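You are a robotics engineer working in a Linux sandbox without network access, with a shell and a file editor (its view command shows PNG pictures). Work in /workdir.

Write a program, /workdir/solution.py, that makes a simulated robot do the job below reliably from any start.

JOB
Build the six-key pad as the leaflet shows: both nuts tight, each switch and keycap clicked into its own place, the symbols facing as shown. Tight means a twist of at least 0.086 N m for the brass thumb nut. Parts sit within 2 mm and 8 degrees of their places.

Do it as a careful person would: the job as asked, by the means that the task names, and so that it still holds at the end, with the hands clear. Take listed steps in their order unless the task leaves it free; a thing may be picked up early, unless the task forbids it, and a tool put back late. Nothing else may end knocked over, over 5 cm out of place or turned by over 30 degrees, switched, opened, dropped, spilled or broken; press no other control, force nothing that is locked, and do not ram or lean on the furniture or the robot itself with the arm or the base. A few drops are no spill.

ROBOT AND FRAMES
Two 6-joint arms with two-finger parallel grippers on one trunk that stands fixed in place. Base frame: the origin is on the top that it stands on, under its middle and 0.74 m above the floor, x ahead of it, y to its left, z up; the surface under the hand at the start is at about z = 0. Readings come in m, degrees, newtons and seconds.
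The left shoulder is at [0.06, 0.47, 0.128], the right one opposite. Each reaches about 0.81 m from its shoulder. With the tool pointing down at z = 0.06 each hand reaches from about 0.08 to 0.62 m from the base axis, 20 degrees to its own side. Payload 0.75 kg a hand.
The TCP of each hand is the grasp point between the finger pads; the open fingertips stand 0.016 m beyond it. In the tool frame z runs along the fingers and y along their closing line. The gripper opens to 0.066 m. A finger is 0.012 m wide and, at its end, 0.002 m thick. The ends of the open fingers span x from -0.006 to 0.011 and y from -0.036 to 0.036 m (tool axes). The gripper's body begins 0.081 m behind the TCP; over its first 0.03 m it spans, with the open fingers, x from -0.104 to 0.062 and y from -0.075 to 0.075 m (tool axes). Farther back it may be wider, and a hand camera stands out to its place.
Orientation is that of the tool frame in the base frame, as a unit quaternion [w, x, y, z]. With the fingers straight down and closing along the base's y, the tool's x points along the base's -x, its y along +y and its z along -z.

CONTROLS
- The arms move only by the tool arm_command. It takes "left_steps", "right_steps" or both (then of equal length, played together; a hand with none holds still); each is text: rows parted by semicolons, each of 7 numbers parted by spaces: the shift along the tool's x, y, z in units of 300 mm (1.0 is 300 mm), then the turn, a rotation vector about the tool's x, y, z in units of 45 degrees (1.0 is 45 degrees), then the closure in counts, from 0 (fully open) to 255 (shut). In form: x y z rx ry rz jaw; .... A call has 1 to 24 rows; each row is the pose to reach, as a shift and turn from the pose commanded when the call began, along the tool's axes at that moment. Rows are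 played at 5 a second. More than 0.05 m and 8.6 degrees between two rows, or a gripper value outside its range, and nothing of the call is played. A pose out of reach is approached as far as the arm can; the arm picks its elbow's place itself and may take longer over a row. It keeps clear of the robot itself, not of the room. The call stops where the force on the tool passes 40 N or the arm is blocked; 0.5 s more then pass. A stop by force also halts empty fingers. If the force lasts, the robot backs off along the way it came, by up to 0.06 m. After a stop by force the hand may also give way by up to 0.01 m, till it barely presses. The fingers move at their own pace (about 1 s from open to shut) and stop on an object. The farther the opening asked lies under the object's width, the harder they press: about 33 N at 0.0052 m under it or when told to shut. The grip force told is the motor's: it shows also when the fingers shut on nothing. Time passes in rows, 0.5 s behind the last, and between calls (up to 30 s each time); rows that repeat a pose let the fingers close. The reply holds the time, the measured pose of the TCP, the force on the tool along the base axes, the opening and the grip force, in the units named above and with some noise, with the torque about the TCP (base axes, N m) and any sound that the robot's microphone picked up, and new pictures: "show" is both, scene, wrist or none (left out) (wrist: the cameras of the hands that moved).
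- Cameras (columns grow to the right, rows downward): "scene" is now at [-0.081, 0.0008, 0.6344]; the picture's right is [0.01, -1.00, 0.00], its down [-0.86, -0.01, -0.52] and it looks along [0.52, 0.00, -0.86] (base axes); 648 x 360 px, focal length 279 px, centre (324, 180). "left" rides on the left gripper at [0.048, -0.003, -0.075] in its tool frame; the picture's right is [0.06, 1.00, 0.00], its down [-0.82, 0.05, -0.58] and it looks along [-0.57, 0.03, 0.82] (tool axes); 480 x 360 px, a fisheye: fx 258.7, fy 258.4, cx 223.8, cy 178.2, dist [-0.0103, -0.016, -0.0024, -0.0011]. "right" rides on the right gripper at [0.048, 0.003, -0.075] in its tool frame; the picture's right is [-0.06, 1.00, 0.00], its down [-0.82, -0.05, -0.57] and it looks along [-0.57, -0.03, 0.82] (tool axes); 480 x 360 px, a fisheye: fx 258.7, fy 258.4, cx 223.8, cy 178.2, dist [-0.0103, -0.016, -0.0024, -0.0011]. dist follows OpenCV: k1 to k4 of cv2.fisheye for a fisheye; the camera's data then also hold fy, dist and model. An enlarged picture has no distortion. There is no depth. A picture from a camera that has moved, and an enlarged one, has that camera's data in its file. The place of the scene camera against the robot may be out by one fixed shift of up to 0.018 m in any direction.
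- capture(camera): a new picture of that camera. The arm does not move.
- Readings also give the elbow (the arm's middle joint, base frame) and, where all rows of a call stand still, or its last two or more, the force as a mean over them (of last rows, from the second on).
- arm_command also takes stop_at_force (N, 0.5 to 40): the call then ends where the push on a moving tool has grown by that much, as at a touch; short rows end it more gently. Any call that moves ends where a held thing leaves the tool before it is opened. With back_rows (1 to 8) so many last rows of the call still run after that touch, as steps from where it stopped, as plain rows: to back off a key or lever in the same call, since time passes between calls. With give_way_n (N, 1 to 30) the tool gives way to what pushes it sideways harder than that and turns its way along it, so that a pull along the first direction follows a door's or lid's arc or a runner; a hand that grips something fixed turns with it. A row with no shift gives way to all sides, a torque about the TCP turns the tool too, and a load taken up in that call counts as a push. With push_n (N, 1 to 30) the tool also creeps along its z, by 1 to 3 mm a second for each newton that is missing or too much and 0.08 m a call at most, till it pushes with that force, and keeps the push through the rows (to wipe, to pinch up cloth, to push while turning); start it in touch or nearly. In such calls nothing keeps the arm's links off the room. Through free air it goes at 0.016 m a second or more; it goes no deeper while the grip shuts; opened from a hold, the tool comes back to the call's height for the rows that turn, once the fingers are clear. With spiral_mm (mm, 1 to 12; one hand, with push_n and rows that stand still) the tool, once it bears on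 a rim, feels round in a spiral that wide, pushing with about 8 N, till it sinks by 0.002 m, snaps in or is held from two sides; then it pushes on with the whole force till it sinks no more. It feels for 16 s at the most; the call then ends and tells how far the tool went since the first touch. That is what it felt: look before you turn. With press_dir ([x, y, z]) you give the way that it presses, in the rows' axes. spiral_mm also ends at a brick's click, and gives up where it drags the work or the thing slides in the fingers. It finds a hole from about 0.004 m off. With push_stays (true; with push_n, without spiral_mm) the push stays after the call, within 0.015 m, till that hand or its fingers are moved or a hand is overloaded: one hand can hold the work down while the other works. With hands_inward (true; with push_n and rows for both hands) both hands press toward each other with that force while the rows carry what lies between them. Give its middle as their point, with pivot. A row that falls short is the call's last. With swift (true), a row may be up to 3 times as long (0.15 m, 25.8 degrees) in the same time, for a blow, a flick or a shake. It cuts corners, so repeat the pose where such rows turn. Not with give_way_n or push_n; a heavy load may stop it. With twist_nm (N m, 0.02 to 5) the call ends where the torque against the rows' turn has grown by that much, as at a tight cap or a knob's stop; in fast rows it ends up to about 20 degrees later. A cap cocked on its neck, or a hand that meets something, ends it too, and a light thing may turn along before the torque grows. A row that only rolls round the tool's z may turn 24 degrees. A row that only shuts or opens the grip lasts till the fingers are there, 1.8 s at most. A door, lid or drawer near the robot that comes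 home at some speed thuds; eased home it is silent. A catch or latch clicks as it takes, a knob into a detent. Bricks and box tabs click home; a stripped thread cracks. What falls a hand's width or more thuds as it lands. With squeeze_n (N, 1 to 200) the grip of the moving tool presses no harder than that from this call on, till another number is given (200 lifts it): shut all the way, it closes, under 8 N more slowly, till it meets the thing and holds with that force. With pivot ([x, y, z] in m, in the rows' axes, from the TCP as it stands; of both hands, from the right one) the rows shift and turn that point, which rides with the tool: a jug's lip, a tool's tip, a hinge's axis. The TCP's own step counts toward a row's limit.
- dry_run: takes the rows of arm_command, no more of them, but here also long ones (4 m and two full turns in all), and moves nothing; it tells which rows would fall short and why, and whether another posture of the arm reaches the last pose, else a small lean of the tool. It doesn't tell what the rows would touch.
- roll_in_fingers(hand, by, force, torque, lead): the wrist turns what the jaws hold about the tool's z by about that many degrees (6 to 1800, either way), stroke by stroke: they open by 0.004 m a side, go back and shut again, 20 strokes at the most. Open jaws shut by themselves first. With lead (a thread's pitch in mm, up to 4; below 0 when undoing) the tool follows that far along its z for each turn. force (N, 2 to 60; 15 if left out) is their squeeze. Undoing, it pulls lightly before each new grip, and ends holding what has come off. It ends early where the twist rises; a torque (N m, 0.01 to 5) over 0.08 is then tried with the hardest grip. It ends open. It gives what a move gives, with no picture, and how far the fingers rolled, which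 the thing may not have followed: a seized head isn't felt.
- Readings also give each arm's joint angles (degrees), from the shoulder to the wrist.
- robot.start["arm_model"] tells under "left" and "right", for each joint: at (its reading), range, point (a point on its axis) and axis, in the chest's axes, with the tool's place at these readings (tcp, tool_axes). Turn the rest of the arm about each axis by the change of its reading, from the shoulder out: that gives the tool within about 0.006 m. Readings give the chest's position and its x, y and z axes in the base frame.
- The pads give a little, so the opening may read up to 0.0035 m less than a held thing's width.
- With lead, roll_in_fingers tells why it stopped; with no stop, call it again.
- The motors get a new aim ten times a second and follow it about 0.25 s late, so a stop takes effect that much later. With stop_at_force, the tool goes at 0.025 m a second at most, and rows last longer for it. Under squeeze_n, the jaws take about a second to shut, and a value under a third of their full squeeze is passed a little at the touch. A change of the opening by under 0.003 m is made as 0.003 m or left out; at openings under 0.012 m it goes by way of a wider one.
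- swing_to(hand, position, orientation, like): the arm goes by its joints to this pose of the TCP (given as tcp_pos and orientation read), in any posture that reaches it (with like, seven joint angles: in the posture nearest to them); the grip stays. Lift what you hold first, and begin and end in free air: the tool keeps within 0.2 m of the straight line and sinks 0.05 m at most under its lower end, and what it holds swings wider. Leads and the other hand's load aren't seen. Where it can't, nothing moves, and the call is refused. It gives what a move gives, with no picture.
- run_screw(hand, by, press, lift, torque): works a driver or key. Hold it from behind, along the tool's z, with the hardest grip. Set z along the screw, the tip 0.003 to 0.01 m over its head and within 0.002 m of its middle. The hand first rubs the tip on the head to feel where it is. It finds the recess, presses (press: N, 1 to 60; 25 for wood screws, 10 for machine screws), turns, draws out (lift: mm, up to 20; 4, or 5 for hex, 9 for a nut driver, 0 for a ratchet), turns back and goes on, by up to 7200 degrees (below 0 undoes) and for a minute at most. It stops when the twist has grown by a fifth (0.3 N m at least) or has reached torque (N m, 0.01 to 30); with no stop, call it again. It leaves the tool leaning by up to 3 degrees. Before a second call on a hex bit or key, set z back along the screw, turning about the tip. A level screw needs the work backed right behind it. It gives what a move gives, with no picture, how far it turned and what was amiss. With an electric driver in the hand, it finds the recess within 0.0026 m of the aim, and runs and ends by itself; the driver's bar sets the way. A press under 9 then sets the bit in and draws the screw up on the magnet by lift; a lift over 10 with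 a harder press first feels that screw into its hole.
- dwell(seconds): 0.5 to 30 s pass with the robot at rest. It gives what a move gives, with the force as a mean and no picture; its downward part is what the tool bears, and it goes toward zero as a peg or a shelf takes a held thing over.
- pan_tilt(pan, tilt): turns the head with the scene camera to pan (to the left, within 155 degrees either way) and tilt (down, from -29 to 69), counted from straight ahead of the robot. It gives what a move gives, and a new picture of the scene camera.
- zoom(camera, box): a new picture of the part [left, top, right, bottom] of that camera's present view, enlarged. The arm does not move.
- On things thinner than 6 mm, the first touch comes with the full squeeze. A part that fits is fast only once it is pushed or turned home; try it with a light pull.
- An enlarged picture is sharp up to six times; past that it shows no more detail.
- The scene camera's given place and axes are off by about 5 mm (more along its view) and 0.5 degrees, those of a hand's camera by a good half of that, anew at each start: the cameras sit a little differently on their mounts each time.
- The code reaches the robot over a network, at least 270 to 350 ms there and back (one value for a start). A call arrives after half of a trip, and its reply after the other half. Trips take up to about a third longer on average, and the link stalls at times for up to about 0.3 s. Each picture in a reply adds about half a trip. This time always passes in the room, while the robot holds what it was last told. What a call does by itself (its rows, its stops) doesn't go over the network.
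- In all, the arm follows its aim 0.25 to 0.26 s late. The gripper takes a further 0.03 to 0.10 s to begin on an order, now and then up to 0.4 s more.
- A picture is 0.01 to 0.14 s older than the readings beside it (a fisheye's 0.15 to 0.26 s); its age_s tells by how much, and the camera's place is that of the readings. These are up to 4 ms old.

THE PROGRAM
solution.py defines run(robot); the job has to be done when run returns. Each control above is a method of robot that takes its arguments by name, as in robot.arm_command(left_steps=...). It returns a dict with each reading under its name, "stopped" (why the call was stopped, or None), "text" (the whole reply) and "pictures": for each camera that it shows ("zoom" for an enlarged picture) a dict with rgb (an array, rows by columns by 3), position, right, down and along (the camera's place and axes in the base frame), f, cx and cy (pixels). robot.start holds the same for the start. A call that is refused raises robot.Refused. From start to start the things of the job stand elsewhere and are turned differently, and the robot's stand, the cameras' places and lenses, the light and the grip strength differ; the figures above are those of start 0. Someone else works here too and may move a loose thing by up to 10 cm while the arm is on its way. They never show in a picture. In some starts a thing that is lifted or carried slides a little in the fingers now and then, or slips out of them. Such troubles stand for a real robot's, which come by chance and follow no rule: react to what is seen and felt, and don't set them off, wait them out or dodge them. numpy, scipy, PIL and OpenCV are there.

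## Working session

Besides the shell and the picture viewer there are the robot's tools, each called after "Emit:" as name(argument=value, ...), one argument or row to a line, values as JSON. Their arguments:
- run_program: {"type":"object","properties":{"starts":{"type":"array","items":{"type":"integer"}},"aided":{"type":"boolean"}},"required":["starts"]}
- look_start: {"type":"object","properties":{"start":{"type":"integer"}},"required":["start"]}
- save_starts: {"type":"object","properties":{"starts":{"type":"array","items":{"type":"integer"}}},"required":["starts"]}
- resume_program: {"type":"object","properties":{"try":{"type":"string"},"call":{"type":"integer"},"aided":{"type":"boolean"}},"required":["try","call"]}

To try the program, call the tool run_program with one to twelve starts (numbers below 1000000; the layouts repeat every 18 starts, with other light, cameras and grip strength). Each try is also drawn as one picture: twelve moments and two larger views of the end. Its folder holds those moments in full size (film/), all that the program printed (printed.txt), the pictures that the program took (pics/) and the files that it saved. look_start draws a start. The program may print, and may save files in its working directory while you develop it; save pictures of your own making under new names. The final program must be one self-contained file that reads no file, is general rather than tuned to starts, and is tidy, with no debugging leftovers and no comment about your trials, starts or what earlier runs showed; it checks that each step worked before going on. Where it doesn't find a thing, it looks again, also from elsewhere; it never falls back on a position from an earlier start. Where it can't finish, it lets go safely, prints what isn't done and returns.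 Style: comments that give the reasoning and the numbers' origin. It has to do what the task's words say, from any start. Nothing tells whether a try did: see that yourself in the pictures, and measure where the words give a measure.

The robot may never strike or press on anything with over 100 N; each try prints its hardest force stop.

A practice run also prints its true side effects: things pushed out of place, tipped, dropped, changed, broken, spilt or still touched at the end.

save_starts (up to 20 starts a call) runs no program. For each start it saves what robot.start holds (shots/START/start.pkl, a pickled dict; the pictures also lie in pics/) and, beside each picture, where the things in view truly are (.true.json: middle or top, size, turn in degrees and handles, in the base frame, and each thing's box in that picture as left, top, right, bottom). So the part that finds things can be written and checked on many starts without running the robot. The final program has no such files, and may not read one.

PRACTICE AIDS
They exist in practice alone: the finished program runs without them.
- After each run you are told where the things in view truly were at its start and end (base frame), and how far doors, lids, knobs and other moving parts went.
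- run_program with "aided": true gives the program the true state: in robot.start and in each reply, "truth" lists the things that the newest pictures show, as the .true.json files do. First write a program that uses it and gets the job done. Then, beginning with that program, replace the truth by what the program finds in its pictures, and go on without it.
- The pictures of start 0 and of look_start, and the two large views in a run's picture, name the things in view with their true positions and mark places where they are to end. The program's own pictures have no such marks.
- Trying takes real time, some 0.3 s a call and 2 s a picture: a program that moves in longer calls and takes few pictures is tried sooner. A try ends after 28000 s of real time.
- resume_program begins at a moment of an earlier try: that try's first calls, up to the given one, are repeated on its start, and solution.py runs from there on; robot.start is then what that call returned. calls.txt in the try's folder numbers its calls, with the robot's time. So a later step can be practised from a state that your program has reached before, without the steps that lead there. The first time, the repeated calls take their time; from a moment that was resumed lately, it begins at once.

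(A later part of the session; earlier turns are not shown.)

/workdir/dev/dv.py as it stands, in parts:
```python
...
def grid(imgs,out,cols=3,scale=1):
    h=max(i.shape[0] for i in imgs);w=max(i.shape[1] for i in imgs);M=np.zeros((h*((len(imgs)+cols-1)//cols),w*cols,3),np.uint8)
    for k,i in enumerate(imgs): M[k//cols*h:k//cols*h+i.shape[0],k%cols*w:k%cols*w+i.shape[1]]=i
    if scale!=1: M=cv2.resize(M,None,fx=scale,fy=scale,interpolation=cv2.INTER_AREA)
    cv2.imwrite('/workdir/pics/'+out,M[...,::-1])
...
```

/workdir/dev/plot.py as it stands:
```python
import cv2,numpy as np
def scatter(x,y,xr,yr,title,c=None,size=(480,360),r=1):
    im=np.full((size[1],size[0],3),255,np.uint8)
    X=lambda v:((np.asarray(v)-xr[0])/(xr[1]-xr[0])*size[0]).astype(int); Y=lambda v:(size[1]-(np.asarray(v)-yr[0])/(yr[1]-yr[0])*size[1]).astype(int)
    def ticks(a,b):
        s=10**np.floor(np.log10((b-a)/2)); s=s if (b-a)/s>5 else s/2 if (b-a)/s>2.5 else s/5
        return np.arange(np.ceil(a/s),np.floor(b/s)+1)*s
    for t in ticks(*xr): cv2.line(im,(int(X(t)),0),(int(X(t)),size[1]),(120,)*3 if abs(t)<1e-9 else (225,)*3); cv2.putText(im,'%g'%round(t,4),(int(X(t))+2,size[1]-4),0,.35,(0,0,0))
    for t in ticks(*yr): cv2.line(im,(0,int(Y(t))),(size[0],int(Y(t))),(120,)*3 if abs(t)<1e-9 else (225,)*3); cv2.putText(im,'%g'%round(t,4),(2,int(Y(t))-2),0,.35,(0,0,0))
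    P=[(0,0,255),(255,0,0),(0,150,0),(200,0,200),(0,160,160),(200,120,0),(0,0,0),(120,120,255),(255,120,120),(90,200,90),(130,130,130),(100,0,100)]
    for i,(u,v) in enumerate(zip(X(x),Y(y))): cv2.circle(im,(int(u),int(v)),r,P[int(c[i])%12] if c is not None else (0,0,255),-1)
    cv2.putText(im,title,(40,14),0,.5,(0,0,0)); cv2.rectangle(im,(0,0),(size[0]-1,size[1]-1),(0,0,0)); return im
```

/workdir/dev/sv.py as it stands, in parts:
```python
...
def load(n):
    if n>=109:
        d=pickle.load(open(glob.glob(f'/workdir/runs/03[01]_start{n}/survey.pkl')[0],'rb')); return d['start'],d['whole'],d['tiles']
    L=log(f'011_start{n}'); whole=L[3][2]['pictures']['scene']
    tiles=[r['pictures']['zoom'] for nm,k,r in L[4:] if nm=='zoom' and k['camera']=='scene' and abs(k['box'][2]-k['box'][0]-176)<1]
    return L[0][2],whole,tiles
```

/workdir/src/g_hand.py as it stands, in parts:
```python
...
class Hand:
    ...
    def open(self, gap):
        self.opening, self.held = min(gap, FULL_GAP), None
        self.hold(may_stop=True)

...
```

View /workdir/pics/m.png

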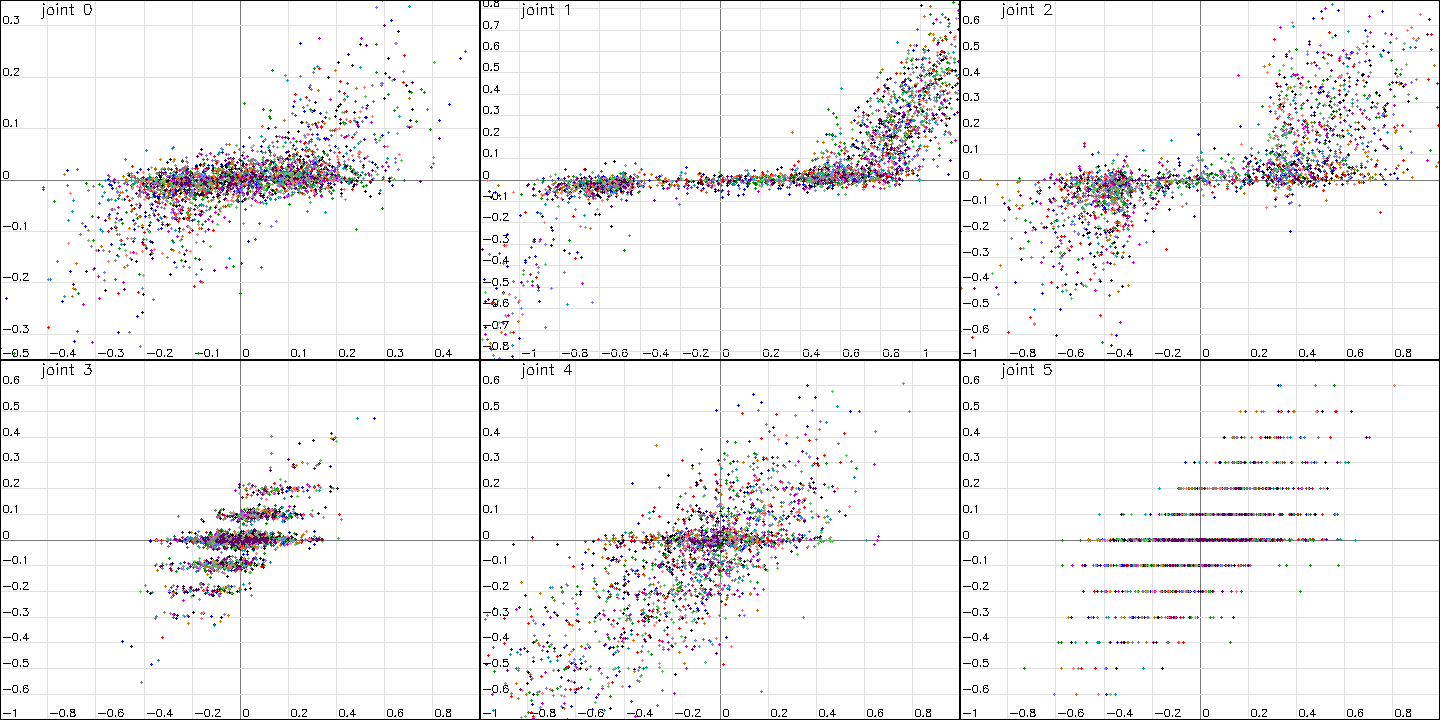

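```bash
cd /workdir/dev; cat > a4.py <<'EOF'
from dv import *
from plot import scatter
RAW=[pickle.load(open(f,'rb'))[1] for f in sorted(glob.glob('/workdir/runs/035_*/D.pkl'))]
ims=[]
for j in range(6):
    d=[];x=[];c=[]
    for k,raw in enumerate(RAW):
        for a,b in zip(raw,raw[1:]):
            if a[0]==b[0] and np.abs(b[2][:,j]-a[2][-1,j]).max()<1e-3: d.append(b[3][j]-b[1][j]); x.append(b[2][-1,j]+b[4][0][j]-b[1][j]); c.append(k)
    print(j,len(d),np.std(d).round(3),np.percentile(np.abs(d),[50,75,90,99]))
    ims.append(scatter(x,d,(-1,1),(-.7,.7),'unchanged order, joint %d'%j,c))
grid(ims,'m.png',3)
raw=RAW[3]
for r in raw[8:45]: print(len(r[2]),'order',r[2][-1],'q',r[3],'lead',r[2][-1]+r[4][0]-r[3])
EOF
python a4.py
```

```text
0 904 0.053 [0.01 0.03 0.08 0.23]
1 248 0.084 [0.03 0.06 0.16 0.3 ]
2 495 0.164 [0.05 0.12 0.3  0.58]
3 2415 0.073 [0.01 0.09 0.11 0.22]
4 2445 0.206 [0.1  0.21 0.38 0.67]
5 2569 0.116 [0.  0.1 0.2 0.4]
4 order [54.38 30.88 66.58 -0.04 81.14 24.67] q [54.28 32.5  66.59  0.09 81.19 24.5 ] lead [ 0.1  -0.54  0.44 -0.13 -0.05  0.17]
4 order [54.38 32.03 65.81 -0.04 81.14 24.67] q [54.29 32.51 66.58  0.1  80.98 24.5 ] lead [ 0.09  0.6  -0.32 -0.14  0.16  0.17]
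4 order [54.38 32.06 66.46 -0.04 81.14 24.67] q [54.33 32.52 66.91 -0.09 80.9  24.5 ] lead [0.05 0.62 0.   0.05 0.24 0.17]
4 order [54.44 32.06 66.09 -0.04 81.14 24.67] q [54.41 32.51 66.9  -0.1  81.09 24.5 ] lead [ 0.03  0.64 -0.35  0.05  0.05  0.17]
4 order [54.44 32.13 65.87 -0.04 81.14 24.67] q [54.4  32.57 66.6  -0.1  81.32 24.5 ] lead [ 0.04  0.65 -0.28  0.06 -0.18  0.17]
4 order [54.44 32.25 65.71 -0.04 81.14 24.67] q [54.42 32.69 66.52 -0.09 81.33 24.5 ] lead [ 0.02  0.64 -0.36  0.05 -0.19  0.17]
6 order [54.44 32.67 65.5  -0.04 81.14 24.67] q [54.41 33.14 66.19 -0.09 81.32 24.5 ] lead [ 0.03  0.62 -0.23  0.05 -0.18  0.17]
3 order [54.29 30.91 63.32  0.02 84.26 24.6 ] q [54.44 32.57 63.91  0.02 84.32 24.7 ] lead [-0.15 -0.57 -0.13  0.   -0.06 -0.1 ]
3 order [54.24 31.32 66.11  0.02 81.14 24.55] q [54.32 32.5  66.28  0.01 81.28 24.6 ] lead [-0.08 -0.1   0.29  0.01 -0.14 -0.05]
9 order [54.48 32.44 65.41  0.02 81.14 24.55] q [54.29 32.7  66.29  0.1  80.99 24.4 ] lead [ 0.18  0.83 -0.43 -0.08  0.15  0.15]
9 order [54.51 32.4  65.58  0.02 81.14 24.55] q [54.37 32.68 66.56  0.03 80.88 24.5 ] lead [ 0.14  0.81 -0.53 -0.01  0.26  0.05]
6 order [54.51 32.7  65.58  0.02 81.14 24.55] q [54.43 33.04 66.49 -0.09 80.97 24.5 ] lead [ 0.09  0.74 -0.46  0.11  0.17  0.05]
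3 order [54.29 30.91 63.32  0.02 84.26 24.6 ] q [54.34 32.35 64.51  0.11 84.04 24.5 ] lead [-0.05 -0.35 -0.74 -0.1   0.22  0.1 ]
3 order [54.27 31.81 66.11 -0.04 81.14 24.67] q [54.26 32.37 66.33  0.12 81.26 24.5 ] lead [ 0.01  0.52  0.24 -0.17 -0.12  0.17]
4 order [54.27 32.31 65.43 -0.04 81.14 24.67] q [54.25 32.64 66.3   0.12 81.13 24.5 ] lead [ 0.02  0.75 -0.42 -0.16  0.01  0.17]
4 order [54.38 32.26 65.49 -0.04 81.14 24.67] q [54.26 32.64 66.31  0.12 81.03 24.5 ] lead [ 0.12  0.71 -0.36 -0.17  0.11  0.17]
4 order [54.38 32.39 65.49 -0.04 81.14 24.67] q [54.25 32.65 66.3   0.12 81.03 24.5 ] lead [ 0.13  0.82 -0.35 -0.16  0.11  0.17]
4 order [54.38 32.56 65.49 -0.04 81.14 24.67] q [54.36 33.02 66.22  0.02 81.11 24.5 ] lead [ 0.02  0.63 -0.28 -0.07  0.03  0.17]
4 order [54.25 31.19 65.49 -0.04 81.14 24.67] q [54.36 33.02 65.9  -0.07 81.49 24.5 ] lead [-0.12 -0.74  0.05  0.03 -0.35  0.17]
6 order [54.25 32.83 65.1  -0.04 81.14 24.67] q [54.31 33.07 65.89  0.   80.81 24.4 ] lead [-0.06  0.85 -0.33 -0.05  0.34  0.27]
4 order [58.22 29.27 66.13  0.01 83.11 15.78] q [58.23 30.85 66.52  0.01 82.94 15.8 ] lead [-0.01 -0.51  0.07 -0.    0.17 -0.02]
4 order [58.22 29.98 68.85  0.01 80.02 15.77] q [58.23 30.79 69.46  0.01 79.87 15.8 ] lead [-0.02  0.25 -0.17 -0.    0.14 -0.03]
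1 order [58.33 30.55 68.89  0.01 79.45 15.91] q [58.22 30.79 69.58  0.01 79.19 15.8 ] lead [ 0.11  0.83 -0.24 -0.    0.26  0.11]
1 order [58.33 30.55 68.65  0.01 79.85 15.91] q [58.22 30.83 69.72  0.01 79.2  15.8 ] lead [ 0.11  0.79 -0.61 -0.    0.65  0.11]
1 order [58.33 30.43 68.65  0.01 79.85 15.91] q [58.2  30.84 69.75  0.1  79.19 15.8 ] lead [ 0.13  0.66 -0.64 -0.09  0.66  0.11]
1 order [58.35 30.41 68.65 -0.16 79.85 15.91] q [58.2  30.84 69.76  0.1  79.19 15.8 ] lead [ 0.15  0.63 -0.65 -0.26  0.66  0.11]
1 order [58.35 30.39 68.65 -0.16 79.85 15.91] q [58.21 30.87 69.68  0.11 79.5  15.8 ] lead [ 0.13  0.59 -0.57 -0.27  0.35  0.11]
1 order [58.34 30.11 68.65 -0.17 79.63 15.91] q [58.35 30.89 69.54 -0.18 79.66 16.  ] lead [-0.01  0.29 -0.44  0.01 -0.03 -0.09]
4 order [58.26 30.24 69.73  0.1  78.95 15.77] q [58.38 30.89 69.73  0.03 79.23 16.  ] lead [-0.12  0.41  0.45  0.07 -0.28 -0.23]
3 order [58.22 29.27 66.13  0.01 83.11 15.78] q [58.24 30.89 67.09  0.02 82.7  15.9 ] lead [-0.02 -0.55 -0.51 -0.01  0.42 -0.12]
3 order [58.21 29.87 68.85  0.01 80.02 15.71] q [58.26 30.84 68.87  0.02 80.2  15.9 ] lead [-0.04  0.1   0.43 -0.02 -0.19 -0.19]
4 order [58.21 30.58 68.14  0.01 80.02 15.71] q [58.25 30.87 68.89  0.02 80.2  15.9 ] lead [-0.04  0.78 -0.29 -0.01 -0.19 -0.19]
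4 order [58.21 30.87 68.14  0.01 80.02 15.71] q [58.23 30.97 68.89  0.01 79.61 15.9 ] lead [-0.02  0.98 -0.29 -0.    0.41 -0.19]
4 order [58.21 30.87 69.03  0.01 80.02 15.71] q [58.25 31.18 69.39  0.02 79.7  15.9 ] lead [-0.04  0.76  0.1  -0.01  0.32 -0.19]
4 order [58.21 29.51 68.61  0.01 80.02 15.71] q [58.23 31.19 69.37  0.01 79.88 15.9 ] lead [-0.02 -0.6  -0.3  -0.01  0.14 -0.19]
4 order [58.21 29.46 68.45  0.01 80.02 15.71] q [58.22 31.16 69.2   0.01 80.02 15.9 ] lead [-0.01 -0.63 -0.3  -0.   -0.   -0.19]
4 order [58.21 30.6  68.32  0.01 80.01 15.71] q [58.22 31.15 69.16  0.01 79.89 15.9 ] lead [-0.    0.52 -0.39 -0.    0.12 -0.19]
```

View /workdir/pics/m.png

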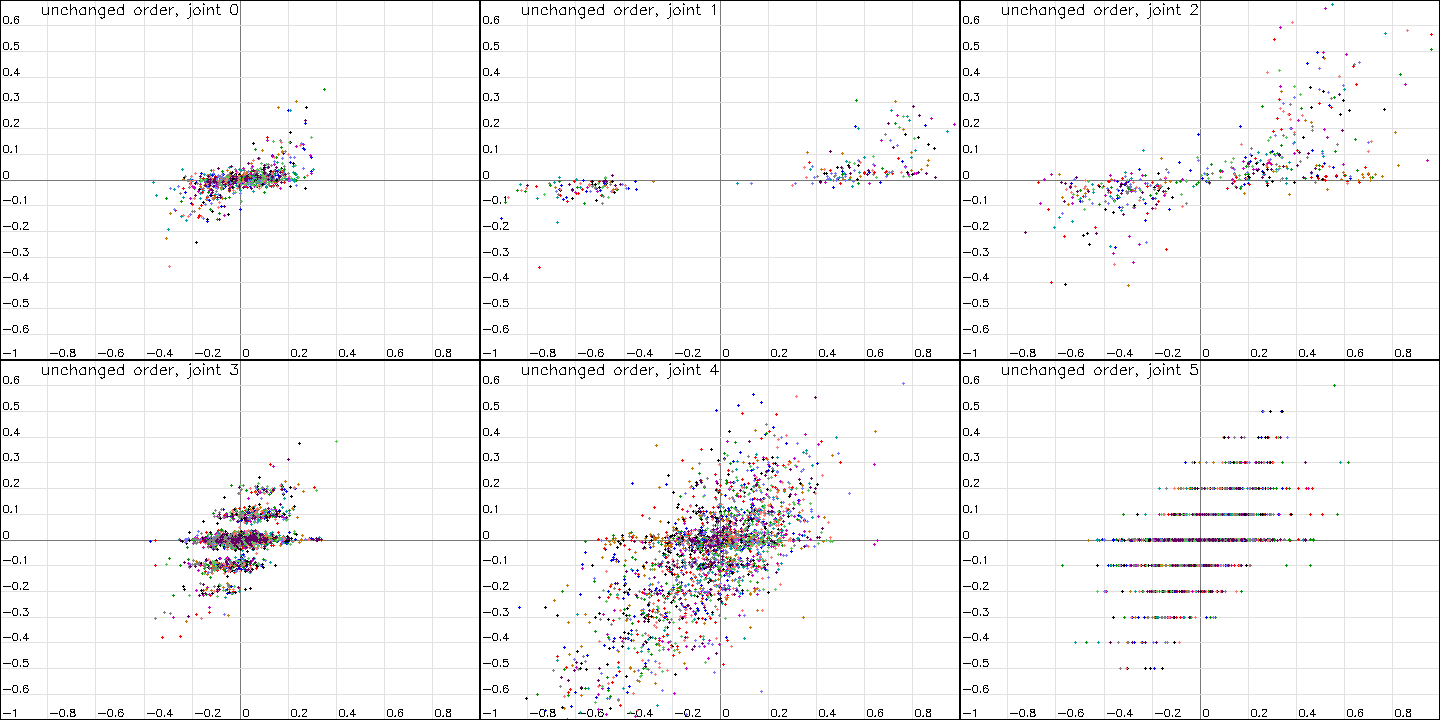

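```bash
cd /workdir; ls; wc -l src/*.py
```

```text
dev
mont.py
pics
runs
shots
solution.py
src
start0
    95 src/a_geometry.py
   252 src/b_shapes.py
   220 src/c_vision.py
    70 src/d_arm.py
   194 src/e_things.py
   285 src/f_survey.py
   342 src/g_hand.py
   201 src/h_plan.py
   138 src/i_sight.py
   168 src/j_skills.py
   207 src/k_job.py
  2172 total
```

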